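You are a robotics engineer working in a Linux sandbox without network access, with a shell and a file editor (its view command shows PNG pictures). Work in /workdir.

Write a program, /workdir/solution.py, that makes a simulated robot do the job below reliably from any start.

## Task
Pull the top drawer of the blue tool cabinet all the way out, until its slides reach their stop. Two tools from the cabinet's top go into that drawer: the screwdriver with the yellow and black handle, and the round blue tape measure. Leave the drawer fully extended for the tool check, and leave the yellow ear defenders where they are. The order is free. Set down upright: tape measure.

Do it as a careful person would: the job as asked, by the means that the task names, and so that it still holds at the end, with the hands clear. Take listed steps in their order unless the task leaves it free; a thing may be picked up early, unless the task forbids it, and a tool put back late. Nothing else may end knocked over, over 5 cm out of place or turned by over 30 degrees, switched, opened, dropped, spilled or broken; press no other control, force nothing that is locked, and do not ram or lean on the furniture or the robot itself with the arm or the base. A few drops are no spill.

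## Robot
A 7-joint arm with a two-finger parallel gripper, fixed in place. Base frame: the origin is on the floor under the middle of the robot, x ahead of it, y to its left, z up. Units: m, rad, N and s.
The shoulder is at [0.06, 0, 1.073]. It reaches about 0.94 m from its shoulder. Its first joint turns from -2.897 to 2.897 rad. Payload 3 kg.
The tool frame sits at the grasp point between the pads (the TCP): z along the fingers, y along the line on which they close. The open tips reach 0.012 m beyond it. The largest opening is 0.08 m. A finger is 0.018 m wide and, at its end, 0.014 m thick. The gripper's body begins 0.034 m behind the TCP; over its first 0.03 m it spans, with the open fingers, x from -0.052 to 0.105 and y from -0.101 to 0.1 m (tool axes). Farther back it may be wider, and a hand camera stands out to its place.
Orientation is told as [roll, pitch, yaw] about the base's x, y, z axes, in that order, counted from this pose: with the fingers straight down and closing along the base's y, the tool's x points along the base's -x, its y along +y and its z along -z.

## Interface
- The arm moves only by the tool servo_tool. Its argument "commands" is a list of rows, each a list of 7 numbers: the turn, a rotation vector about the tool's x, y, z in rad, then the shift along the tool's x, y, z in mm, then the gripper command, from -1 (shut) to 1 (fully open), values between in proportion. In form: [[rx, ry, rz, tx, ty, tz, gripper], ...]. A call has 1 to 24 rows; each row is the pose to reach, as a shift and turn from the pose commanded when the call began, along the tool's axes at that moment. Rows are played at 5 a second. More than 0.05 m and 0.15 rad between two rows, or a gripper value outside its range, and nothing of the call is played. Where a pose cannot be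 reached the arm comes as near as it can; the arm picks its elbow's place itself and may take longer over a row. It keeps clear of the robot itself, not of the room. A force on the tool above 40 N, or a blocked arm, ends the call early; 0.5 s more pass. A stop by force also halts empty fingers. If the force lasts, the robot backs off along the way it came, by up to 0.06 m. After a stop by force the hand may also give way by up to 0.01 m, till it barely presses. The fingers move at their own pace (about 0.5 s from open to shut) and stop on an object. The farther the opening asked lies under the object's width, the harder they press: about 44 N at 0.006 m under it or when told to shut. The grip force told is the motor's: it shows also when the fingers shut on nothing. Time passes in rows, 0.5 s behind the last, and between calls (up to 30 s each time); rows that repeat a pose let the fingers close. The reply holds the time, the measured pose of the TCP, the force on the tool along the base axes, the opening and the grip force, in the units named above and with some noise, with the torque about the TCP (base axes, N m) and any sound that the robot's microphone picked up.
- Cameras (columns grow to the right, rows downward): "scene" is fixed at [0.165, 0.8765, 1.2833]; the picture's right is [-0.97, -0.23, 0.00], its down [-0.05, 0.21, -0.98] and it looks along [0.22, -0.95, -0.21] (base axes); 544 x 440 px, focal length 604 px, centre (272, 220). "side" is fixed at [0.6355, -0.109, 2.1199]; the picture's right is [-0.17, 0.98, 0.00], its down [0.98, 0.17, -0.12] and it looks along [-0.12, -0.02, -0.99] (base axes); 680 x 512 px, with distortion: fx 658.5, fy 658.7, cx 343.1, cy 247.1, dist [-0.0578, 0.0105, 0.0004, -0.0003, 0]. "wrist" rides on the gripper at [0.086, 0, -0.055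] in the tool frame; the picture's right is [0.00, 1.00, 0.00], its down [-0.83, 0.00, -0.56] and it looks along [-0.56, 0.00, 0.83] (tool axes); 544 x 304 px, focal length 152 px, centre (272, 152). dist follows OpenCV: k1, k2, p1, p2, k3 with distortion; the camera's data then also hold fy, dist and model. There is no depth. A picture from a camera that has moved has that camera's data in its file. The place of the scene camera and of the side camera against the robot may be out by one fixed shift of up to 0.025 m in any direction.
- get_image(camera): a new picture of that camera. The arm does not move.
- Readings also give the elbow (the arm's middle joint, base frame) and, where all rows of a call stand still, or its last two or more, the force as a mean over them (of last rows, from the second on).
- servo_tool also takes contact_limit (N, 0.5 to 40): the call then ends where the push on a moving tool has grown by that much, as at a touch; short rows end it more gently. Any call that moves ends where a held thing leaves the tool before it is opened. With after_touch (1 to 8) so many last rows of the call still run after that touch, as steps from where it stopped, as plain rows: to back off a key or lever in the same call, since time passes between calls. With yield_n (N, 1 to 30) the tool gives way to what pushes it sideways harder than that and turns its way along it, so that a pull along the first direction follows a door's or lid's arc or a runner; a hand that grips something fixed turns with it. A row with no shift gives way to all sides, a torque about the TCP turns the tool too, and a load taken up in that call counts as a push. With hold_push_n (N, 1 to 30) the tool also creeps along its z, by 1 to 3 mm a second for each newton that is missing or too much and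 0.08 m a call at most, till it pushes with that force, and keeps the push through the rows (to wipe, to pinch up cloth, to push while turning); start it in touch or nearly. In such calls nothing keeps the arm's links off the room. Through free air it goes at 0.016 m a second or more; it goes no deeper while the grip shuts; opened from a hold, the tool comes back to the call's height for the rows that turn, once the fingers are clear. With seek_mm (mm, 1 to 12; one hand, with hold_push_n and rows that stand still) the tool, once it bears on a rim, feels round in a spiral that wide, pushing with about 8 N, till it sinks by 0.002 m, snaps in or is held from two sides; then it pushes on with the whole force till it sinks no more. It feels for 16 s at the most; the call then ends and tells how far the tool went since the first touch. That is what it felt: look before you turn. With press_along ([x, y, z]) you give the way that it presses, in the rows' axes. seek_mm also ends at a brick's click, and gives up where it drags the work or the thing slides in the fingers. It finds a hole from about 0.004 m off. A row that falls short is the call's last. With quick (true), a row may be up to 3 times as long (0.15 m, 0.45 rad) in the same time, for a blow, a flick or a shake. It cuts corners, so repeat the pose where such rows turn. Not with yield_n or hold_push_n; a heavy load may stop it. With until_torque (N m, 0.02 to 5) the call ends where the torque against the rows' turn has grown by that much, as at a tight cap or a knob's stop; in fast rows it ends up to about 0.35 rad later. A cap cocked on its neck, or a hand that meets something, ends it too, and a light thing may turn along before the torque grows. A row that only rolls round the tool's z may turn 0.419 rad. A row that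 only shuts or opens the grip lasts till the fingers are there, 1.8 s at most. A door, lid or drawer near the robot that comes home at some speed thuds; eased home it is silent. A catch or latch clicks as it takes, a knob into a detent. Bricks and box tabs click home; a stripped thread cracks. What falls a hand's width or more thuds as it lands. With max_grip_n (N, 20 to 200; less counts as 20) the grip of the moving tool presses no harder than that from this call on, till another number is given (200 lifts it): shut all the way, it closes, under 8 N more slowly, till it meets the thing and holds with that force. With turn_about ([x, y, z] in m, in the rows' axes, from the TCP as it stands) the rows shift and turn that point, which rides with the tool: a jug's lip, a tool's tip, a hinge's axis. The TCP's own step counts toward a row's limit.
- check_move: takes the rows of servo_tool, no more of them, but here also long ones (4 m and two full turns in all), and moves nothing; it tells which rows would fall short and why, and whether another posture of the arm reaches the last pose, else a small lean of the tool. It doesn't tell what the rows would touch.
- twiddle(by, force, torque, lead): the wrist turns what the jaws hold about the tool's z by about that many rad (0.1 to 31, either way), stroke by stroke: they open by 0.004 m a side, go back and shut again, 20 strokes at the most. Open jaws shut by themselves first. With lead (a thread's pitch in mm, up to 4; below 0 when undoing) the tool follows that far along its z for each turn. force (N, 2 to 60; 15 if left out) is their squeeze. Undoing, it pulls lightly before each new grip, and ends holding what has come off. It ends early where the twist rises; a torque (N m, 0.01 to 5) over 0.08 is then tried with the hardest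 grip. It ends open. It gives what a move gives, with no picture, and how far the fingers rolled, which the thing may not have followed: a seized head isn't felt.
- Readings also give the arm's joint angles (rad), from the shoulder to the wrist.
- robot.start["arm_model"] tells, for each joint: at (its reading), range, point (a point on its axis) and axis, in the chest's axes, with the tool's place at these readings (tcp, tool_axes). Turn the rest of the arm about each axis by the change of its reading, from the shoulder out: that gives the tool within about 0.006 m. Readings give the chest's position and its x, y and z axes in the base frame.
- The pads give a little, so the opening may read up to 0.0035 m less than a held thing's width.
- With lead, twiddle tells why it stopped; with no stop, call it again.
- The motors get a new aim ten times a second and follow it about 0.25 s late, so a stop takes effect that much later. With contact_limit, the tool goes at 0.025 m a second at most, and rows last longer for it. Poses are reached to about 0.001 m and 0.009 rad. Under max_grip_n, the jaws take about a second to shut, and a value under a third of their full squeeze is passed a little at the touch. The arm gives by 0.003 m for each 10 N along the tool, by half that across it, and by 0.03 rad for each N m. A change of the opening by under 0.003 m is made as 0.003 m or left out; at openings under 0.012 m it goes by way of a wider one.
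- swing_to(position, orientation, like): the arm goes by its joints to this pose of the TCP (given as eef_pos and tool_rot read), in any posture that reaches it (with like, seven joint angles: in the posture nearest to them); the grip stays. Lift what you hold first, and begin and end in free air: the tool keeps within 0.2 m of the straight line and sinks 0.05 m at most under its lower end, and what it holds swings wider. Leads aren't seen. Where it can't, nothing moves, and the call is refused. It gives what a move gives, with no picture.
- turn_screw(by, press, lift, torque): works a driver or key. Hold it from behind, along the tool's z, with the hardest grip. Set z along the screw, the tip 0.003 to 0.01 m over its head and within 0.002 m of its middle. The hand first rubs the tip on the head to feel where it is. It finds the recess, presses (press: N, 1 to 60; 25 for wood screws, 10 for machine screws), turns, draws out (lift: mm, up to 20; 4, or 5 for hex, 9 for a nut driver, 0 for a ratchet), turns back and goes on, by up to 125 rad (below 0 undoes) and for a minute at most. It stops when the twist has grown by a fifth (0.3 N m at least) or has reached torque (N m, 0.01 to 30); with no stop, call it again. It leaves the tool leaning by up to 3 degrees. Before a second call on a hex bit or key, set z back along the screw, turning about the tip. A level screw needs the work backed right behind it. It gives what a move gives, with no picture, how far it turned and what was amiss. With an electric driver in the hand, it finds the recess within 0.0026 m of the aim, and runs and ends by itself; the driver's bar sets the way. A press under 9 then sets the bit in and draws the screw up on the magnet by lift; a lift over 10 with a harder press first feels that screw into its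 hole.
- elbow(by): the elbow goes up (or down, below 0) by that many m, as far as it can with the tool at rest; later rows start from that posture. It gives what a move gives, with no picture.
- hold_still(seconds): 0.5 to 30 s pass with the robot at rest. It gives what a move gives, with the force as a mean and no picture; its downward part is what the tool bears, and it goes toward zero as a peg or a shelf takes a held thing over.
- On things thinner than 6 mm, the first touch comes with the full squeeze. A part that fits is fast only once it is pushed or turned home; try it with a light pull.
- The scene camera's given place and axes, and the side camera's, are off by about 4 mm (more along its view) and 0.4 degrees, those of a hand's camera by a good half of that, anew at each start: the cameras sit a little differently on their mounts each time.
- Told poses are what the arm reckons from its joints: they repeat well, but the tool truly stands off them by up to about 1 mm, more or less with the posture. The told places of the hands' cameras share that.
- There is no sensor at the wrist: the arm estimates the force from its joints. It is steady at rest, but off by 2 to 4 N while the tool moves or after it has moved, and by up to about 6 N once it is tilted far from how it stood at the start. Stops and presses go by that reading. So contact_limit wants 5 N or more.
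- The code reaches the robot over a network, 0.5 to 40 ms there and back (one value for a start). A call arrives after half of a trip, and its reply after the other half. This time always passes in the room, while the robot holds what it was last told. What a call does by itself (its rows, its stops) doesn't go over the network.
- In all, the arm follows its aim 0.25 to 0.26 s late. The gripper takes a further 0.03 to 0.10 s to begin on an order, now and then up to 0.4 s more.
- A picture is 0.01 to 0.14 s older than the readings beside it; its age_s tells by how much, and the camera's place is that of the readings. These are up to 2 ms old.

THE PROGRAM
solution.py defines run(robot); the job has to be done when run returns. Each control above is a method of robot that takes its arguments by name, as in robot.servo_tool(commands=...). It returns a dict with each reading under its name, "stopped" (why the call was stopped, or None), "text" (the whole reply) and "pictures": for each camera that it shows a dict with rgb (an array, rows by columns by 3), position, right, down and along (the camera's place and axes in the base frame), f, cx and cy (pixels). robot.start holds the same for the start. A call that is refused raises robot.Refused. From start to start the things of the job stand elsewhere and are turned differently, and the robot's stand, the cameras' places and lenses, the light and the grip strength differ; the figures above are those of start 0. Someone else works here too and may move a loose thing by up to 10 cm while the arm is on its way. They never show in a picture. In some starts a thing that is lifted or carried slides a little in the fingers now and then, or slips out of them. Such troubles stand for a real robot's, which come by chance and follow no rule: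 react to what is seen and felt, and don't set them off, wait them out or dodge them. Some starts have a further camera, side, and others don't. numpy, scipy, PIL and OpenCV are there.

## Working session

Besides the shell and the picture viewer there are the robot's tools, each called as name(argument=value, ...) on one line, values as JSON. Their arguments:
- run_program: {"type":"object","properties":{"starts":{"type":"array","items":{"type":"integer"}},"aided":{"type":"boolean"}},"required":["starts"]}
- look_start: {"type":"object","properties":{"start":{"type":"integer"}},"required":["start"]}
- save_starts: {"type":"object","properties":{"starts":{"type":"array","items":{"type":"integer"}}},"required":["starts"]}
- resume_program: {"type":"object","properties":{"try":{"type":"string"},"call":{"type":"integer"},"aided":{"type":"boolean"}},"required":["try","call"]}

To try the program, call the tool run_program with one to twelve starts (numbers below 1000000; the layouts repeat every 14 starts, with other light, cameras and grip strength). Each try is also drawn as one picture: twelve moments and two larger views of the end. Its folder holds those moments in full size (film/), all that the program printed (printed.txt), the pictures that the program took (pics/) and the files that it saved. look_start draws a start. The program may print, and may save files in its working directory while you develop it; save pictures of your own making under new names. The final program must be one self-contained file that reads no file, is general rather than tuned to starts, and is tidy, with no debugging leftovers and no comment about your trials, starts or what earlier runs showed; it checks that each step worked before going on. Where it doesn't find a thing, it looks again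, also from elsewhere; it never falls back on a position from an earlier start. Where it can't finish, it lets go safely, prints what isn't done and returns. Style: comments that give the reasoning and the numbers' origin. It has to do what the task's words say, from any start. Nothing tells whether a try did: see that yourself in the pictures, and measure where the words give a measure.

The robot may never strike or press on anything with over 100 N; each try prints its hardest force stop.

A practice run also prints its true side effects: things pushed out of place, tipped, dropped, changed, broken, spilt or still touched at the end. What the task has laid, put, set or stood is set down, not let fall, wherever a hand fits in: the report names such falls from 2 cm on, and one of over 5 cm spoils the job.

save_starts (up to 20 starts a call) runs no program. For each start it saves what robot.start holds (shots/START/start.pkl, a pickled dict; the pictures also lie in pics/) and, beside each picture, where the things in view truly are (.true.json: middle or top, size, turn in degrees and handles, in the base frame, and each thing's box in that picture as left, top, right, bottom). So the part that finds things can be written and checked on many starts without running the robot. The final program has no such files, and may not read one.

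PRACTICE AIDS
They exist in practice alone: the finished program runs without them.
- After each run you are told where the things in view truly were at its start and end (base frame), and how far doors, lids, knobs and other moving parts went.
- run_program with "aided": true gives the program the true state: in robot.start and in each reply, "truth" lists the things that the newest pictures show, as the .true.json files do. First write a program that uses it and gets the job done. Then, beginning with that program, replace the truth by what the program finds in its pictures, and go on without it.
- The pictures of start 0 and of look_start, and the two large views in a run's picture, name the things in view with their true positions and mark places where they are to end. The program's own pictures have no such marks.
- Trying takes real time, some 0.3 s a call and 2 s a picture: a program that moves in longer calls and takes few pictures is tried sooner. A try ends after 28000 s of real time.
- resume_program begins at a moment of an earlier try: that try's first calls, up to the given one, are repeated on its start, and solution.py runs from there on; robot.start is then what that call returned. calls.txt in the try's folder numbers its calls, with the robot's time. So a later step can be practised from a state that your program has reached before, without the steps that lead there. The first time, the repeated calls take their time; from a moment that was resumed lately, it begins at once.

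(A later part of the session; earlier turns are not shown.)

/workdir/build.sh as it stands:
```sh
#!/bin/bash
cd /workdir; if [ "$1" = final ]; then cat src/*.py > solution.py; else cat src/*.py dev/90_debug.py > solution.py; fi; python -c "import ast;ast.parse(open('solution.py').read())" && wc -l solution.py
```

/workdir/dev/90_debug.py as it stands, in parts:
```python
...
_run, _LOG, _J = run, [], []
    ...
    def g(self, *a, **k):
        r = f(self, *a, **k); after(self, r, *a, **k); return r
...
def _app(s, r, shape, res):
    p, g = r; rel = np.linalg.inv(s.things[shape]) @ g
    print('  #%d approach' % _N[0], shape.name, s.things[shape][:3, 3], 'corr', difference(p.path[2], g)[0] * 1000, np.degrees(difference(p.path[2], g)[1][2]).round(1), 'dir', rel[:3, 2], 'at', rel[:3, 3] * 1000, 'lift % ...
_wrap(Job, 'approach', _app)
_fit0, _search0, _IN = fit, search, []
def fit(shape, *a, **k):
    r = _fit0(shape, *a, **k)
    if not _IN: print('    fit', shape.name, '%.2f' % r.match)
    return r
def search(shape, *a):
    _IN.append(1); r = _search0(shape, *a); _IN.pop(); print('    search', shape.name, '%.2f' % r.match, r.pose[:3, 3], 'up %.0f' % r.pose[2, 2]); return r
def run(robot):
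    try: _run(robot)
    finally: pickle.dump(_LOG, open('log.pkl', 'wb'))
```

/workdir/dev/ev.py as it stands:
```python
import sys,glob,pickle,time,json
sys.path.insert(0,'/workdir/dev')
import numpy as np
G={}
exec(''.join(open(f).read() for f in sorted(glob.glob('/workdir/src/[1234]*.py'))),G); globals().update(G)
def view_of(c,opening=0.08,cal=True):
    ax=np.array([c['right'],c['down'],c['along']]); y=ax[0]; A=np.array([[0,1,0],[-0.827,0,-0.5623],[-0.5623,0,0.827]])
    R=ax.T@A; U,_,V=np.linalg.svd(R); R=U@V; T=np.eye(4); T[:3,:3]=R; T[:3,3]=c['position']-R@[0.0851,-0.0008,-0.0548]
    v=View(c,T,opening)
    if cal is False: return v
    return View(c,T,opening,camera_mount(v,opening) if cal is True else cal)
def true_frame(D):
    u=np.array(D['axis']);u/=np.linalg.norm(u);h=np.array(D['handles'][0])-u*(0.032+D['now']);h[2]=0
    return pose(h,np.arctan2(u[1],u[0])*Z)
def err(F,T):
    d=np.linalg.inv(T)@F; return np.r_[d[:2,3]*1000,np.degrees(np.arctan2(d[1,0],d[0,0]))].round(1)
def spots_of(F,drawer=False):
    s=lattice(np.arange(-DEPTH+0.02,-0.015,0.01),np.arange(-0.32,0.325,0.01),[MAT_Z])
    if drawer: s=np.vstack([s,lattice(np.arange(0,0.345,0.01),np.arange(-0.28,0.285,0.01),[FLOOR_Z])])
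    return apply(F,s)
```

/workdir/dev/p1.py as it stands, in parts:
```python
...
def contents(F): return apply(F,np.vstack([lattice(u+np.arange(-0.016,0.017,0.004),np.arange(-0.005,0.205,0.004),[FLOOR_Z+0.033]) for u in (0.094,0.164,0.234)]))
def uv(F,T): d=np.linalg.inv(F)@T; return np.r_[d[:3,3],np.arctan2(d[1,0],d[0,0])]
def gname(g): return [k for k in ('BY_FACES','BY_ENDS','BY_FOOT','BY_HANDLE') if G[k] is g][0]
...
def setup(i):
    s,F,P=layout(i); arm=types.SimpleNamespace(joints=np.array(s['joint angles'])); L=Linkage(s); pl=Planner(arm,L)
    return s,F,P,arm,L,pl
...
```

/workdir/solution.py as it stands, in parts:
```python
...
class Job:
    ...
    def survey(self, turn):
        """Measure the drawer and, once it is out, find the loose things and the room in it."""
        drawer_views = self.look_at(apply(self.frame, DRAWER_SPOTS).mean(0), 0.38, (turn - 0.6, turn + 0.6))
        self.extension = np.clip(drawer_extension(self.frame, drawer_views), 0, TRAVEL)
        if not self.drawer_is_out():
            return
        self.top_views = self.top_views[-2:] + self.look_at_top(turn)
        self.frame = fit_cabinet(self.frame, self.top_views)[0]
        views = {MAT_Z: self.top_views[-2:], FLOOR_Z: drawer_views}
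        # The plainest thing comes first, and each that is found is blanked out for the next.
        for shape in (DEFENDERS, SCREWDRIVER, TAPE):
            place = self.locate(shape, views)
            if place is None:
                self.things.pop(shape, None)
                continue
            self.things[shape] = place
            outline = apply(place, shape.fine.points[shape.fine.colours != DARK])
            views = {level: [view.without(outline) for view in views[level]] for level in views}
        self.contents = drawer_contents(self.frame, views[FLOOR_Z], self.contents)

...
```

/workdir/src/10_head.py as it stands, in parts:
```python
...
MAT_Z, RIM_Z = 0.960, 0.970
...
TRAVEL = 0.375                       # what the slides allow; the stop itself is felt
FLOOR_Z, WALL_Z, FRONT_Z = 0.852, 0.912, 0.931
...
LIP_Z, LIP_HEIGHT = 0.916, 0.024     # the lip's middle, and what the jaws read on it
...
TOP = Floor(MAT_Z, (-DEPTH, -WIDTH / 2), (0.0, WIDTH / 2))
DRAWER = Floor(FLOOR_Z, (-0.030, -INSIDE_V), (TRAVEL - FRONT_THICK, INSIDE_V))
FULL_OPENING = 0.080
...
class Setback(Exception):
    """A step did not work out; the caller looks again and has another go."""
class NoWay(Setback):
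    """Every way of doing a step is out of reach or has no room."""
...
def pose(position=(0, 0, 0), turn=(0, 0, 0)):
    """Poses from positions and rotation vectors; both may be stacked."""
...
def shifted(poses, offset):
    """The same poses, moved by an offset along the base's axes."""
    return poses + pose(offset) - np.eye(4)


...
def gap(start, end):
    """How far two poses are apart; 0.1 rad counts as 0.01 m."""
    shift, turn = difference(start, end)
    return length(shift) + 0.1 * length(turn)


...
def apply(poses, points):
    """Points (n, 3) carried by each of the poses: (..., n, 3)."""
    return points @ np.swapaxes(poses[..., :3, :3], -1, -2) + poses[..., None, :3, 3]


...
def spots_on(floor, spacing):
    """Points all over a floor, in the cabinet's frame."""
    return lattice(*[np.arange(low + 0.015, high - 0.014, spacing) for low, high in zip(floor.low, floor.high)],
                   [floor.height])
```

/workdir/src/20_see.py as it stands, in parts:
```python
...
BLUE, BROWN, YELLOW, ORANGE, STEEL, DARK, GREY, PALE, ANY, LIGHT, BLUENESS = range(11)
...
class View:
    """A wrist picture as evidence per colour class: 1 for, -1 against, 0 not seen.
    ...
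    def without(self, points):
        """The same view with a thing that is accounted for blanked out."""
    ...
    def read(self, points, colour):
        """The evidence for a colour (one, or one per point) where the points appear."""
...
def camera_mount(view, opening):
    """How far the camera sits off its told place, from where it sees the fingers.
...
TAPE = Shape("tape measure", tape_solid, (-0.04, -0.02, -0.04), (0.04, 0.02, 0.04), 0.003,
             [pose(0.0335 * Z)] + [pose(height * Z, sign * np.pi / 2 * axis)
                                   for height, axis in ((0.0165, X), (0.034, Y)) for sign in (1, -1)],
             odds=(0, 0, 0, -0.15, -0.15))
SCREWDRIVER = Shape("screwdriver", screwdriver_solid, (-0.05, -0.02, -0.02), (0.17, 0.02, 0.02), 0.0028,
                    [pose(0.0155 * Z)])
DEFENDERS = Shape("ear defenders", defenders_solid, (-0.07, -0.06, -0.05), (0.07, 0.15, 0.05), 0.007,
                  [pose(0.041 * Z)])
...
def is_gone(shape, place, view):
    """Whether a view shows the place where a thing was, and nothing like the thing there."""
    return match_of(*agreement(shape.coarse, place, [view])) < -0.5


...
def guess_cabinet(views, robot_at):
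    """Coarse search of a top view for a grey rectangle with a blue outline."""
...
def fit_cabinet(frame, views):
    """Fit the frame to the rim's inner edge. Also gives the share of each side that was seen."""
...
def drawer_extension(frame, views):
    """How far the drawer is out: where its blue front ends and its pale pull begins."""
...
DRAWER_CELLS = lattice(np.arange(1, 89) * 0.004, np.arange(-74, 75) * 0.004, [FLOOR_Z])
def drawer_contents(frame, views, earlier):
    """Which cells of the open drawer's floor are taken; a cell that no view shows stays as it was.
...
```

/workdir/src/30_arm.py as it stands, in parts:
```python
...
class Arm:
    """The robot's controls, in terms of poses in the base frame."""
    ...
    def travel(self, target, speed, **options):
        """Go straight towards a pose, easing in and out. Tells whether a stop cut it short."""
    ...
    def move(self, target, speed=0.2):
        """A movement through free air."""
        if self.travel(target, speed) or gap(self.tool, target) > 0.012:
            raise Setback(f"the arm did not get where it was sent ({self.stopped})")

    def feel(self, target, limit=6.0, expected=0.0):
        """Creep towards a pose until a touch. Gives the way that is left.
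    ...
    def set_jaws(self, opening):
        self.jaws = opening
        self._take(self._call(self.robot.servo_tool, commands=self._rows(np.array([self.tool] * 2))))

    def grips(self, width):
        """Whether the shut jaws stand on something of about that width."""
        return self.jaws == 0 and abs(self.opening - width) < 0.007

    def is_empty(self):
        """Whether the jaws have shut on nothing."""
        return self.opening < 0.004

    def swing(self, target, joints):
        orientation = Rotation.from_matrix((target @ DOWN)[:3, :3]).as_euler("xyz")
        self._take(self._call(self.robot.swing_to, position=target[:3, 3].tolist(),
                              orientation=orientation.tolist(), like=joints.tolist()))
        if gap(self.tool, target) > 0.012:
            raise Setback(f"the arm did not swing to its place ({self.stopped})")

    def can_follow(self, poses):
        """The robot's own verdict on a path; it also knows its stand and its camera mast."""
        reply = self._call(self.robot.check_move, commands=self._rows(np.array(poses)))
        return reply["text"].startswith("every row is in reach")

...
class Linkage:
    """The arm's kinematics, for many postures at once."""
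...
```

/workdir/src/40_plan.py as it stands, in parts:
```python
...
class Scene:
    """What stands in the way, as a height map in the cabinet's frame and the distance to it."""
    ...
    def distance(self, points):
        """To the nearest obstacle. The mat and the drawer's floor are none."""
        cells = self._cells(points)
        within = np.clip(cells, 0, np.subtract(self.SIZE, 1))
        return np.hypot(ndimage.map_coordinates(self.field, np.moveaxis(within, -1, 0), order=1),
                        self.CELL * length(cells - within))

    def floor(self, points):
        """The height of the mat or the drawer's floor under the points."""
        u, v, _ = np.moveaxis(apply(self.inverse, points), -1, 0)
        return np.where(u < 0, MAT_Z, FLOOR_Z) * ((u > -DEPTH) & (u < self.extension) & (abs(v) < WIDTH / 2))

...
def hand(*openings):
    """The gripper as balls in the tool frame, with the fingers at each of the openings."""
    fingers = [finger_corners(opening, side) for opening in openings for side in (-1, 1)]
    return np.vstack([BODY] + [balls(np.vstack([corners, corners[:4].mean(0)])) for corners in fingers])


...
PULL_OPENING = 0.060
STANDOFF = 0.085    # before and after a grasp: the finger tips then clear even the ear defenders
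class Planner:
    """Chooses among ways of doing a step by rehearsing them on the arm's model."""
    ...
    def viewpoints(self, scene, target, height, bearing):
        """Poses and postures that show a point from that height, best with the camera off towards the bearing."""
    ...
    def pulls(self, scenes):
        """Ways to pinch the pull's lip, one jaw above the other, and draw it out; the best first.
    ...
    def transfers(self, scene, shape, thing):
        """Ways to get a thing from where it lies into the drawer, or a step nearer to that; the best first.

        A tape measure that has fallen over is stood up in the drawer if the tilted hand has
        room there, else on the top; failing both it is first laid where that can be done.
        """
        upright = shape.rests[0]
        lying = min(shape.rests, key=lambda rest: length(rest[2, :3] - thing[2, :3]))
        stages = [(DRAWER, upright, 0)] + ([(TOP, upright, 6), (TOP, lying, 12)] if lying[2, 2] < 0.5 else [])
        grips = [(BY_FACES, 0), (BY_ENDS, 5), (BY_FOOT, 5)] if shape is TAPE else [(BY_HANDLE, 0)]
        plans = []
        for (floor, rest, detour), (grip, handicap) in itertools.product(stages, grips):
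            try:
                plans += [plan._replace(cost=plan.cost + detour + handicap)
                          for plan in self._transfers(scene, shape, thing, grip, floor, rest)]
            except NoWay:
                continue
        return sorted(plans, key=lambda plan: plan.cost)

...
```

```bash
cd /workdir && cat > dev/p3.py <<'EOF'
from p1 import *
# fallen tape: random poses on the top (near its start and on the way) and in the drawer
where=sys.argv[1]; n=int(sys.argv[2]); rng=np.random.default_rng(1); ok=tot=0
for i in map(int,sys.argv[3:]):
    s,F,P,arm,L,pl=setup(i)
    pts=lambda ex=None:[apply(p,sh.fine.points) for sh,p in P.items() if sh is not ex]
    S=Scene(F,TRAVEL,np.vstack(pts(TAPE)+[contents(F)]))
    c=apply(F,np.array([[-0.23,0,MAT_Z]]))[0]; b=np.arctan2(*(L.shoulder-c)[1::-1]); arm.joints=pl.viewpoints(S,c,0.33,b+0.6)[0][0]
    t0=uv(F,P[TAPE])[:2]; g0=np.array([0.17,-0.18])
    k=0
    while k<n:
        p=t0+(g0-t0)*rng.random()+rng.normal(0,0.035,2)
        if (p[0]<0)!=(where=='top'): continue
        T=F@pose((*p,MAT_Z if p[0]<0 else FLOOR_Z),rng.random()*7*Z)@TAPE.rests[rng.integers(1,3)]
        q=apply(T,TAPE.coarse.points)
        if S.distance(q).min()<0.002 or len(set(S.floor(q)))>1: continue
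        k+=1; tot+=1; line='%d %s:'%(i,uv(F,T)); t1=time.time()
        for stage in range(4):
            tr=pl.transfers(S,TAPE,T)
            if not tr: line+=' NONE'; break
            pp=tr[0]; g=pp.path[2]; T=pp.path[-1]@pp.held
            line+=' | %s n%d c%.0f t%.0f/%.0f -> %s up%.0f'%(gname(pp.grip)[3:],len(tr),pp.cost,np.degrees(np.arccos(-g[2,2]-1e-9)),np.degrees(np.arccos(-pp.path[-1][2,2]-1e-9)),uv(F,T)[:2],abs(T[2,2]))
            if T[2,2]>0.9: ok+=1; break
        print(line,'%.0fs'%(time.time()-t1),flush=True)
print(ok,tot)
EOF
cd dev; export OMP_NUM_THREADS=1 OPENBLAS_NUM_THREADS=1; (timeout 560 python p3.py top 3 0 1 2 3 4 5 6 7 8 9 10 11 12 13 > /tmp/a.txt 2>&1 &  timeout 560 python p3.py drawer 3 0 1 2 3 4 5 6 7 8 9 10 11 12 13 > /tmp/b.txt 2>&1; wait); cat /tmp/a.txt /tmp/b.txt
```

```text
0 [-0.22  0.22  0.98  2.31]: | ENDS n219 c13 t30/60 -> [ 0.1 -0.1] up1 6s
0 [-0.09  0.09  0.98  2.82]: | ENDS n163 c18 t38/53 -> [-0.1   0.26] up1 6s
0 [-0.16  0.13  0.98  1.96]: | ENDS n101 c15 t53/38 -> [ 0.16 -0.18] up1 6s
1 [-0.26  0.03  0.98  0.44]: | FOOT n38 c21 t15/15 -> [-0.11  0.13] up0 | ENDS n198 c13 t30/60 -> [ 0.2  -0.21] up1 9s
1 [-0.07 -0.03  0.98 -1.76]: | ENDS n222 c11 t30/60 -> [ 0.27 -0.18] up1 6s
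1 [-0.16  0.07  0.98  0.46]: | ENDS n185 c12 t30/60 -> [ 0.09 -0.09] up1 6s
2 [-0.06 -0.01  0.98 -0.5 ]: | FOOT n105 c20 t0/0 -> [-0.13  0.22] up0 | ENDS n230 c14 t53/38 -> [ 0.19 -0.24] up1 11s
2 [-0.05 -0.08  0.98  2.66]: | ENDS n181 c15 t30/60 -> [ 0.25 -0.21] up1 6s
2 [-0.08 -0.    0.98  2.2 ]: | ENDS n99 c20 t0/0 -> [-0.13  0.19] up0 | ENDS n207 c13 t53/38 -> [ 0.18 -0.18] up1 13s
3 [-0.15  0.17  0.98  0.93]: | ENDS n199 c13 t53/38 -> [ 0.18 -0.18] up1 8s
3 [-0.1   0.07  0.98  0.54]: | ENDS n146 c18 t38/53 -> [-0.31  0.28] up1 5s
3 [-0.16  0.23  0.98 -0.34]: | ENDS n186 c17 t45/45 -> [ 0.12 -0.18] up1 7s
4 [-0.26  0.23  0.98 -2.94]: | ENDS n185 c13 t53/38 -> [ 0.14 -0.19] up1 7s
4 [-0.31  0.19  0.98  2.71]: | ENDS n79 c21 t8/8 -> [-0.17  0.07] up0 | FOOT n166 c20 t8/8 -> [-0.17  0.05] up0 | ENDS n177 c15 t45/45 -> [ 0.26 -0.1 ] up1 17s
4 [-0.22  0.14  0.98 -0.87]: | ENDS n100 c21 t8/8 -> [-0.16  0.04] up0 | ENDS n174 c20 t38/53 -> [-0.23  0.26] up1 9s
5 [-0.07  0.02  0.98 -2.52]: | ENDS n175 c12 t38/53 -> [ 0.09 -0.09] up1 9s
5 [-0.11  0.09  0.98  0.66]: | ENDS n180 c13 t45/45 -> [ 0.27 -0.19] up1 8s
5 [-0.05  0.06  0.98 -1.73]: | ENDS n145 c13 t30/60 -> [ 0.12 -0.1 ] up1 8s
6 [-0.11 -0.07  0.98  1.09]: | ENDS n165 c20 t45/45 -> [-0.08  0.01] up1 6s
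6 [-0.07 -0.13  0.98 -0.09]: | FOOT n99 c20 t8/8 -> [-0.11  0.22] up0 | ENDS n193 c17 t45/45 -> [ 0.06 -0.13] up1 12s
6 [-0.14 -0.06  0.98  0.65]: | ENDS n158 c13 t45/45 -> [ 0.29 -0.15] up1 8s
7 [-0.12  0.08  0.98 -0.16]: | ENDS n149 c19 t38/53 -> [-0.1   0.28] up1 6s
7 [-0.12 -0.03  0.98  0.82]: | ENDS n211 c12 t45/45 -> [ 0.26 -0.16] up1 7s
7 [-0.15  0.08  0.98 -1.86]: | ENDS n230 c12 t53/38 -> [ 0.23 -0.18] up1 8s
8 [-0.1   0.14  0.98  0.12]: | FOOT n186 c20 t8/8 -> [-0.16  0.2 ] up0 | ENDS n200 c15 t45/45 -> [ 0.26 -0.21] up1 11s
8 [-0.16  0.11  0.98 -1.76]: | ENDS n207 c18 t38/53 -> [-0.13  0.26] up1 5s
8 [-0.08  0.1   0.98 -2.79]: | FOOT n129 c20 t0/0 -> [-0.14  0.22] up0 | ENDS n188 c19 t30/60 -> [-0.11  0.28] up1 10s
9 [-0.31  0.26  0.98  0.96]: | ENDS n226 c15 t30/60 -> [ 0.2  -0.21] up1 8s
9 [-0.29  0.25  0.98  0.48]: | ENDS n217 c15 t30/60 -> [ 0.23 -0.19] up1 10s
9 [-0.22  0.14  0.98  1.87]: | ENDS n201 c19 t30/60 -> [-0.13  0.26] up1 6s
10 [-0.07 -0.06  0.98 -0.83]: | ENDS n222 c13 t30/60 -> [ 0.26 -0.19] up1 7s
10 [-0.21  0.08  0.98 -1.92]: | FOOT n124 c21 t8/8 -> [-0.13  0.2 ] up0 | ENDS n204 c16 t45/45 -> [ 0.23 -0.19] up1 10s
10 [-0.1  -0.02  0.98  0.63]: | ENDS n167 c12 t45/45 -> [ 0.27 -0.19] up1 7s
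11 [-0.17  0.07  0.98 -3.02]: | ENDS n230 c14 t53/38 -> [ 0.17 -0.19] up1 7s
11 [-0.22  0.03  0.98 -1.76]: | ENDS n133 c17 t30/60 -> [ 0.09 -0.18] up1 7s
11 [-0.25  0.12  0.98  2.25]: | ENDS n117 c19 t0/0 -> [-0.19  0.2 ] up0 | ENDS n193 c15 t45/45 -> [ 0.23 -0.21] up1 11s
12 [-0.07 -0.04  0.98  1.19]: | ENDS n162 c12 t30/60 -> [ 0.11 -0.07] up1 7s
12 [-0.09 -0.02  0.98  2.16]: | ENDS n184 c13 t30/60 -> [ 0.24 -0.19] up1 8s
12 [-0.21  0.06  0.98  1.11]: | FOOT n97 c21 t8/8 -> [-0.13  0.01] up0 | FOOT n162 c20 t0/0 -> [-0.11  0.02] up0 | ENDS n197 c13 t30/60 -> [ 0.28 -0.19] up1 19s
13 [-0.07 -0.02  0.98 -2.39]: | ENDS n191 c12 t45/45 -> [ 0.24 -0.15] up1 7s
13 [-0.05 -0.06  0.98  2.93]: | ENDS n171 c15 t30/60 -> [ 0.26 -0.19] up1 7s
13 [-0.07 -0.02  0.98  0.14]: | ENDS n167 c13 t45/45 -> [ 0.26 -0.12] up1 7s
42 42
0 [ 0.09 -0.17  0.87  1.94]: | ENDS n59 c23 t15/15 -> [-0.11  0.2 ] up0 | ENDS n241 c14 t45/45 -> [ 0.19 -0.22] up1 10s
0 [ 0.15 -0.09  0.87 -1.92]: | FOOT n135 c22 t8/8 -> [-0.11  0.02] up0 | ENDS n203 c13 t45/45 -> [ 0.25 -0.21] up1 12s
0 [ 0.15 -0.07  0.87  0.28]: | ENDS n186 c23 t8/8 -> [-0.13  0.01] up0 | ENDS n230 c12 t53/38 -> [ 0.24 -0.13] up1 12s
1 [ 0.08 -0.14  0.87 -0.4 ]: | ENDS n58 c22 t60/30 -> [ 0.14 -0.1 ] up1 6s
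1 [ 0.05 -0.09  0.87  1.34]: | ENDS n70 c15 t38/53 -> [ 0.26 -0.18] up1 5s
1 [ 0.14 -0.14  0.87 -2.98]: | ENDS n209 c11 t45/45 -> [ 0.16 -0.22] up1 6s
2 [ 0.07 -0.14  0.87 -2.91]: | FOOT n71 c24 t23/23 -> [-0.13  0.14] up0 | ENDS n218 c12 t53/38 -> [ 0.21 -0.22] up1 8s
2 [ 0.12 -0.13  0.87  0.17]: | FOOT n151 c22 t8/8 -> [-0.13  0.2 ] up0 | ENDS n222 c13 t53/38 -> [ 0.19 -0.22] up1 15s
2 [ 0.1  -0.17  0.87 -1.66]: | ENDS n203 c10 t53/38 -> [ 0.24 -0.12] up1 8s
3 [ 0.15 -0.1   0.87  1.15]: | FOOT n95 c21 t8/8 -> [-0.16  0.14] up0 | ENDS n197 c14 t30/60 -> [ 0.12 -0.18] up1 12s
3 [ 0.23 -0.18  0.87  0.51]: | ENDS n123 c12 t30/60 -> [ 0.18 -0.19] up1 7s
3 [ 0.13 -0.1   0.87  2.63]: | ENDS n97 c21 t8/8 -> [-0.17  0.14] up0 | ENDS n227 c13 t53/38 -> [ 0.21 -0.18] up1 13s
4 [ 0.06 -0.13  0.87  0.14]: | FOOT n47 c24 t15/15 -> [-0.11 -0.02] up0 | ENDS n191 c13 t45/45 -> [ 0.24 -0.22] up1 8s
4 [ 0.16 -0.09  0.87 -0.98]: | FOOT n166 c22 t8/8 -> [-0.11 -0.01] up0 | ENDS n185 c14 t45/45 -> [ 0.28 -0.07] up1 11s
4 [ 0.14 -0.21  0.87  3.1 ]: | ENDS n176 c10 t30/60 -> [ 0.27 -0.21] up1 7s
5 [ 0.12 -0.17  0.87  0.46]: | FOOT n79 c22 t0/0 -> [-0.13  0.13] up0 | ENDS n179 c14 t53/38 -> [ 0.21 -0.22] up1 15s
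5 [ 0.05 -0.05  0.87 -2.  ]: | ENDS n6 c31 t38/53 -> [-0.07  0.02] up1 4s
5 [ 0.17 -0.16  0.87 -1.58]: | ENDS n155 c11 t45/45 -> [ 0.23 -0.21] up1 10s
6 [ 0.16 -0.22  0.87  2.52]: | ENDS n93 c24 t15/15 -> [-0.13  0.23] up0 | ENDS n226 c15 t45/45 -> [ 0.18 -0.22] up1 10s
6 [ 0.08 -0.21  0.87  0.24]: | FOOT n36 c25 t16/15 -> [-0.11  0.23] up0 | ENDS n209 c19 t0/0 -> [-0.14  0.23] up0 | ENDS n201 c19 t0/0 -> [-0.11  0.22] up0 | ENDS n211 c19 t0/0 -> [-0.17  0.23] up0 21s
6 [ 0.07 -0.15  0.87  0.14]: | FOOT n71 c23 t15/15 -> [-0.11  0.22] up0 | ENDS n239 c15 t45/45 -> [ 0.16 -0.21] up1 9s
7 [ 0.06 -0.05  0.87  0.79]: | ENDS n9 c35 t60/60 -> [-0.14  0.07] up0 | ENDS n206 c13 t45/45 -> [ 0.21 -0.21] up1 10s
7 [ 0.16 -0.19  0.87  1.15]: | FOOT n147 c22 t8/8 -> [-0.1   0.14] up0 | ENDS n242 c13 t30/60 -> [ 0.23 -0.21] up1 14s
7 [ 0.09 -0.08  0.87 -2.25]: | ENDS n18 c27 t45/45 -> [-0.11  0.11] up0 | ENDS n215 c13 t30/60 -> [ 0.08 -0.09] up1 12s
8 [ 0.19 -0.19  0.87  0.39]: | ENDS n205 c10 t30/60 -> [ 0.26 -0.19] up1 7s
8 [ 0.14 -0.11  0.87  0.46]: | ENDS n180 c10 t45/45 -> [ 0.29 -0.18] up1 7s
8 [ 0.09 -0.07  0.87 -0.46]: | FOOT n40 c23 t15/15 -> [-0.14  0.11] up0 | ENDS n186 c18 t45/45 -> [ 0.14 -0.22] up1 8s
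9 [ 0.13 -0.17  0.87  1.22]: | ENDS n243 c12 t45/45 -> [ 0.23 -0.21] up1 7s
9 [ 0.05 -0.08  0.87 -1.63]: | ENDS n42 c29 t15/15 -> [-0.08  0.25] up0 | ENDS n249 c15 t45/45 -> [ 0.14 -0.22] up1 9s
9 [ 0.07 -0.08  0.87  0.33]: | FOOT n50 c28 t38/38 -> [-0.08  0.26] up0 | ENDS n234 c14 t30/60 -> [ 0.16 -0.22] up1 8s
10 [ 0.14 -0.15  0.87  2.7 ]: | ENDS n152 c23 t0/0 -> [-0.11  0.22] up0 | ENDS n208 c16 t45/45 -> [ 0.24 -0.22] up1 11s
10 [ 0.18 -0.2   0.87 -0.59]: | ENDS n92 c23 t0/0 -> [-0.13  0.2 ] up0 | ENDS n212 c13 t53/38 -> [ 0.2  -0.21] up1 11s
10 [ 0.16 -0.16  0.87 -1.3 ]: | FOOT n128 c23 t8/8 -> [-0.13  0.22] up0 | ENDS n210 c14 t30/60 -> [ 0.09 -0.1 ] up1 16s
11 [ 0.1  -0.06  0.87 -0.65]: | FOOT n52 c26 t38/38 -> [-0.22  0.19] up0 | ENDS n178 c16 t53/38 -> [ 0.14 -0.19] up1 11s
11 [ 0.12 -0.12  0.87  0.68]: | FOOT n66 c23 t8/8 -> [-0.19  0.19] up0 | ENDS n182 c17 t53/38 -> [ 0.12 -0.22] up1 12s
11 [ 0.07 -0.09  0.87  0.18]: | FOOT n46 c24 t15/15 -> [-0.22  0.16] up0 | ENDS n209 c14 t53/38 -> [ 0.22 -0.19] up1 9s
12 [ 0.11 -0.14  0.87  2.59]: | FOOT n84 c23 t0/0 -> [-0.1   0.01] up0 | ENDS n184 c13 t30/60 -> [ 0.28 -0.19] up1 12s
12 [ 0.1  -0.11  0.87 -2.54]: | FOOT n58 c24 t15/15 -> [-0.13  0.01] up0 | ENDS n195 c18 t45/45 -> [ 0.14 -0.16] up1 12s
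12 [ 0.15 -0.2   0.87  0.26]: | ENDS n176 c10 t53/38 -> [ 0.16 -0.22] up1 9s
13 [ 0.11 -0.06  0.87 -2.26]: | ENDS n132 c11 t53/38 -> [ 0.27 -0.12] up1 7s
13 [ 0.11 -0.11  0.87  0.66]: | FOOT n48 c22 t8/8 -> [-0.11  0.05] up0 | ENDS n192 c13 t30/60 -> [ 0.22 -0.21] up1 11s
13 [ 0.14 -0.12  0.87  2.1 ]: | ENDS n83 c22 t0/0 -> [-0.11  0.05] up0 | ENDS n199 c13 t45/45 -> [ 0.26 -0.21] up1 11s
41 42
```

```bash
cd /workdir && sed -i 's/\[(TOP, upright, 6), (TOP, lying, 12)\]/[(TOP, upright, 7), (TOP, lying, 18)]/' src/40_plan.py && cat > src/50_job.py <<'EOF'


# ---------------------------------------------------------------- the job

CONTENTS_HEIGHT = 0.033     # what already lies in the drawer is no higher than a screwdriver's handle
FOUND = 0.2                 # the things match by 0.3 to 0.8, other places by 0.1 at most
ROUNDS = 24                 # three do it if nothing slips and nobody moves anything


class Job:
    """Look, do the next thing that is missing, look again."""

    def __init__(self, robot):
        self.arm = Arm(robot)
        self.linkage = Linkage(robot.start)
        self.planner = Planner(self.arm, self.linkage)
        picture, tool, opening = robot.start["pictures"]["wrist"], self.arm.tool, self.arm.opening
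        self.mount = camera_mount(View(picture, tool, opening), opening)
        self.top_views = [View(picture, tool, opening, self.mount)]
        self.frame, self.extension, self.stop_felt = None, 0.0, False
        self.things, self.put_down = {}, set()
        self.contents = np.ones(len(DRAWER_CELLS), bool)

    # ------------------------------------------------------------ getting about

    def scene(self, extension=None, without=(), reserved=()):
        """The cabinet and all that is known to be on it and in it; before it is found, nothing."""
        if self.frame is None:
            return Scene(pose(10 * X), 0.0)
        points = [apply(place, shape.fine.points) for shape, place in self.things.items() if shape not in without]
        low = np.vstack([apply(self.frame, DRAWER_CELLS[self.contents & self.drawer_is_out()]), *reserved])
        low[:, 2] = FLOOR_Z + CONTENTS_HEIGHT
        return Scene(self.frame, self.extension if extension is None else extension, np.vstack(points + [low]))

    def rise(self):
        aloft = self.planner.aloft(self.arm.tool)
        if gap(self.arm.tool, aloft) > 0.004:
            self.arm.move(aloft)

    def swing_to_first(self, plans):
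        """Swing to the start of the first plan that the robot, too, finds it can follow."""
        self.rise()
        for plan in plans[:24]:
            try:
                self.arm.swing(plan.path[0], plan.joints)
                if len(plan.path) == 1 or self.arm.can_follow(plan.path[1:]):
                    return plan
            except Setback:
                self.rise()
        raise NoWay("the arm has no way to get there")

    # ------------------------------------------------------------ looking

    def look(self):
        picture = self.arm.picture()
        return View(picture, self.arm.tool, self.arm.opening, self.mount)

    def look_at(self, target, height, turns):
        """Pictures of a point from the robot's side of it, each from so much farther round."""
        x, y, _ = self.linkage.shoulder - target
        scene, views = self.scene(), []
        for turn in turns:
            self.swing_to_first(self.planner.viewpoints(scene, target, height, np.arctan2(y, x) + turn))
            views.append(self.look())
        return views

    def look_over(self, floor, turn=0.0):
        # From 0.35 m up the wide lens takes in a whole floor, and two sides show what one hides.
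        return self.look_at(apply(self.frame, spots_on(floor, 0.01)).mean(0), 0.35, (turn - 0.6, turn + 0.6))

    def find_cabinet(self):
        """Guess from the first picture, confirm from above; failing that, look all round."""
        views, shoulder = list(self.top_views), self.linkage.shoulder
        for bearing in (None, 0.0, 1.1, -1.1, 2.1, -2.1):
            if bearing is not None:
                spot = shoulder + (0.6 * np.cos(bearing), 0.6 * np.sin(bearing), MAT_Z - shoulder[2])
                views += self.look_at(spot, 0.36, [0])
            frame, seen = fit_cabinet(guess_cabinet(views, shoulder), views)
            if (seen > 0.2).sum() >= 2:
                self.frame = frame
                self.top_views = self.look_over(TOP)
                self.frame, seen = fit_cabinet(guess_cabinet(self.top_views, shoulder), self.top_views)
                if (seen > 0.5).sum() >= 3:
                    self.find_things({TOP: self.top_views})
                    return
                self.frame, views = None, views + self.top_views
        raise Setback("the blue cabinet is not to be seen")

    def survey(self, turn):
        """Measure the drawer and, once it is out, find the loose things and the room in it."""
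        views = {DRAWER: self.look_over(DRAWER, turn)}
        self.extension = np.clip(drawer_extension(self.frame, views[DRAWER]), 0, TRAVEL)
        if self.drawer_is_out():
            views[TOP] = self.look_over(TOP, turn)
            self.top_views = self.top_views[-2:] + views[TOP]
            self.frame = fit_cabinet(self.frame, self.top_views)[0]
            self.contents = drawer_contents(self.frame, self.find_things(views)[DRAWER], self.contents)

    def find_things(self, views):
        """The plainest thing comes first, and each is blanked out for the next. Gives what is left of the views."""
        for shape in (DEFENDERS, SCREWDRIVER, TAPE):
            found = max((search(shape, self.frame, floor, views[floor], self.things.pop(shape, None))
                         for floor in views if floor is TOP or shape is not DEFENDERS),
                        key=lambda sighting: sighting.match)
            if found.match > FOUND:
                self.things[shape] = found.pose
                outline = apply(found.pose, shape.fine.points[shape.fine.colours != DARK])
                views = {floor: [view.without(outline) for view in views[floor]] for floor in views}
        return views

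    def drawer_is_out(self):
        # The pictures measure the drawer to about 3 mm.
        return self.stop_felt and self.extension > TRAVEL - 0.006

    def lies_right(self, shape):
        """Whether a thing was last seen in the drawer, the tape measure upright."""
        if shape not in self.things:
            return False
        place = self.things[shape]
        return place[2, 3] < WALL_Z and (shape is not TAPE or place[2, 2] > 0.95)

    # ------------------------------------------------------------ the drawer

    def pull_drawer(self):
        arm, outward, way = self.arm, self.frame[:3, 0], TRAVEL - self.extension
        scenes = [self.scene(extension) for extension in np.linspace(self.extension, TRAVEL, 4)]
        _, before, grasp, *_ = self.swing_to_first(self.planner.pulls(scenes)).path
        self.stop_felt = False
        arm.set_jaws(PULL_OPENING)
        arm.move(before)
        try:
            if arm.feel(grasp) > 0.008:
                raise Setback("the fingers met something before the pull")
            arm.set_jaws(0)
            if not arm.grips(LIP_HEIGHT):
                raise Setback("the jaws missed the pull")
            gripped_at = arm.tool
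            if way > 0.025:
                # One smooth stroke, so that nothing rolls about inside; the hand gives way to the slides.
                arm.travel(shifted(gripped_at, (way - 0.02) * outward), 0.12, yield_n=8)
            if arm.grips(LIP_HEIGHT):
                # 12 N more is well over the drawer's drag and under what even a weak grip holds.
                rest = way - (arm.tool[:3, 3] - gripped_at[:3, 3]) @ outward
                left = arm.feel(shifted(arm.tool, (rest + 0.02) * outward), limit=12, expected=0.021)
                self.stop_felt = 0.002 < left < 0.03 and arm.grips(LIP_HEIGHT)
            self.extension = min(self.extension + (arm.tool[:3, 3] - gripped_at[:3, 3]) @ outward, TRAVEL)
            if not self.stop_felt:
                raise Setback("the drawer's stop was not felt")
        finally:
            arm.set_jaws(PULL_OPENING)
            arm.move(shifted(arm.tool, 0.04 * outward), 0.1)
        arm.set_jaws(FULL_OPENING)

    # ------------------------------------------------------------ the tools

    def room_for(self, shape, before):
        """What the hand and a tool will need of the drawer once another tool has gone in."""
        plans = self.planner.transfers(self.scene(without=(shape, before)), shape, self.things[shape])
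        return [np.vstack([apply(plan.path[-1], hand(plan.grip.opening)[:, :3]),
                           apply(plan.path[-1] @ plan.held, shape.fine.points)]) for plan in plans[:1]]

    def approach(self, shape, reserved):
        """Get the open hand above a thing. Gives the plan, and the grasp as a last look corrects it."""
        for _ in range(3):
            assumed, scene = self.things[shape], self.scene(without=[shape], reserved=reserved)
            plan = self.swing_to_first(self.planner.transfers(scene, shape, assumed))
            self.arm.set_jaws(plan.grip.opening)
            self.arm.move(plan.path[1])
            view = self.look()
            found = fit(shape, assumed, [view])
            if found.match < FOUND:
                raise Setback(f"the {shape.name} is no longer where it was")
            for other, place in self.things.items():
                if other is not shape and is_gone(other, place, view):
                    raise Setback(f"the {other.name} is no longer where it was")
            self.things[shape] = found.pose
            self.frame = fit_cabinet(self.frame, self.top_views + [view])[0]
            grasp, load = found.pose @ np.linalg.inv(assumed) @ plan.path[2], hand(plan.grip.opening, plan.grip.width)
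            room = self.scene(without=[shape]).room(apply(grasp, load[:, :3]), load[:, 3])
            if gap(grasp, plan.path[2]) < 0.02 and room > 0.001:
                return plan, grasp
        raise Setback(f"the {shape.name} does not stay in one place")

    def check_grip(self, shape, plan):
        if not self.arm.grips(plan.grip.width):
            raise Setback(f"the {shape.name} is not between the jaws")

    def set_down(self, place):
        """Lower the held thing until it stands. Tells whether that was about where it should.

        It may have slid by a finger's width, so touch takes over 0.03 m before the place.
        """
        if self.arm.tool[2, 3] - place[2, 3] > 0.045:
            self.arm.move(shifted(place, 0.03 * Z), 0.12)
        return self.arm.feel(shifted(place, -0.025 * Z), expected=0.028) < 0.045

    def let_go(self, opening):
        """Open the jaws and draw the fingers back; empty jaws open wide only once they are clear."""
        self.arm.set_jaws(0.012 if self.arm.is_empty() else opening)
        self.arm.move(self.arm.tool @ pose(-STANDOFF * Z), 0.1)
        self.arm.set_jaws(FULL_OPENING)

    def stow(self, shape, reserved):
        arm = self.arm
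        plan, grasp = self.approach(shape, reserved)
        lifted, over, place = plan.path[3:]
        arm.move(grasp @ pose(-STANDOFF * Z), 0.1)
        way_back = []
        try:
            if arm.feel(grasp) > 0.004:
                raise Setback(f"the fingers met something beside the {shape.name}")
            arm.set_jaws(0)
            self.check_grip(shape, plan)
            self.put_down.discard(shape)
            for waypoint, speed in ((shifted(grasp, lifted[:3, 3] - plan.path[2][:3, 3]), 0.1), (over, 0.18)):
                way_back.append(waypoint)
                arm.move(waypoint, speed)
                self.check_grip(shape, plan)
            standing = self.set_down(place)
            self.check_grip(shape, plan)
            if not standing:
                raise Setback(f"the {shape.name} met something on its way down")
            self.things[shape] = arm.tool @ plan.held
            self.put_down.add(shape)
        except Setback:
            # What is still in the hand goes back to where it came from.
            if way_back and not arm.is_empty():
                arm.move(shifted(arm.tool, (max(p[2, 3] for p in way_back) - arm.tool[2, 3]) * Z), 0.1)
                arm.move(way_back[0], 0.1)
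                self.set_down(grasp)
            raise
        finally:
            self.let_go(plan.grip.opening)

    # ------------------------------------------------------------ all of it

    def undone(self):
        missing = [] if self.drawer_is_out() else ["the drawer is not out at its stop"]
        return missing + [f"the {shape.name} is not {'upright ' * (shape is TAPE)}in the drawer"
                          for shape in (TAPE, SCREWDRIVER) if not self.lies_right(shape)]

    def work(self):
        self.find_cabinet()
        # The tape measure goes first: it is high enough to be in the way of a hand on the screwdriver.
        tries, turn = {TAPE: 0, SCREWDRIVER: 0}, 0.0
        for round_number in range(ROUNDS):
            try:
                self.survey(turn)
                if not self.drawer_is_out():
                    self.pull_drawer()
                    continue
                # A tool that only fell into its place is taken up and set down properly, if that can be done.
                waiting = [shape for shape in tries if not self.lies_right(shape)
                           or shape not in self.put_down and tries[shape] < 4]
                if not waiting:
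                    return
                if any(shape not in self.things for shape in waiting):
                    turn = (-1) ** round_number * (0.5 + 0.05 * round_number)
                waiting = [shape for shape in waiting if shape in self.things]
                if waiting:
                    shape = min(waiting, key=lambda candidate: tries[candidate] // 3)
                    tries[shape] += 1
                    both = shape is TAPE and SCREWDRIVER in waiting
                    self.stow(shape, self.room_for(SCREWDRIVER, TAPE) if both else [])
            except Setback as setback:
                print(f"Setback: {setback}; looking again.")
        self.survey(0.0)


def run(robot):
    job = Job(robot)
    try:
        job.work()
        job.rise()
    except Setback as setback:
        print(f"Stopped: {setback}.")
    missing = job.undone()
    print("Not done: " + "; ".join(missing) + "." if missing else
          "Done: the drawer is out at its stop, with the screwdriver and the upright tape measure in it.")
EOF
python - <<'EOF'
p='/workdir/src/50_job.py'; s=open(p).read()
s=s.replace("views[floor], self.things.pop(shape, None))","views[floor])")
s=s.replace('''        for shape in (DEFENDERS, SCREWDRIVER, TAPE):
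            found = max(''','''        self.things = {}
        for shape in (DEFENDERS, SCREWDRIVER, TAPE):
            found = max(''')
open(p,'w').write(s)
p='/workdir/dev/90_debug.py'; s=open(p).read()
import re
s=re.sub(r"_wrap\(Job, 'slide_in_hand'.*\n","",s)
s=s.replace("'lift %.2f' % (p.path[3][2, 3] - p.path[2][2, 3]),","'lift %.2f' % (p.path[3][2, 3] - p.path[2][2, 3]), 'w %.3f cost %.1f tilt %.0f/%.0f' % (p.grip.width, p.cost, np.degrees(np.arccos(-g[2, 2] - 1e-9)), np.degrees(np.arccos(-p.path[-1][2, 2] - 1e-9))),")
s=s.replace("print('    search', shape.name, '%.2f' % r.match, r.pose[:3, 3], 'up %.0f' % r.pose[2, 2]); return r","_S.append('%s %.2f%s' % (shape.name[:4], r.match, '' if r.pose[2, 2] > 0.5 else ' LYING' if abs(r.pose[2, 1]) > 0.5 else ' ONEND')); return r").replace("_fit0, _search0, _IN = fit, search, []","_fit0, _search0, _IN, _S = fit, search, [], []\n_wrap(Job, 'find_things', lambda s, r, v: (print('    search', _S), _S.clear()))")
s=s.replace("def run(robot):\n    try: _run(robot)","def run(robot):\n    try: _run(robot)")
open(p,'w').write(s)
EOF
./build.sh
```

```text
1300 solution.py
```

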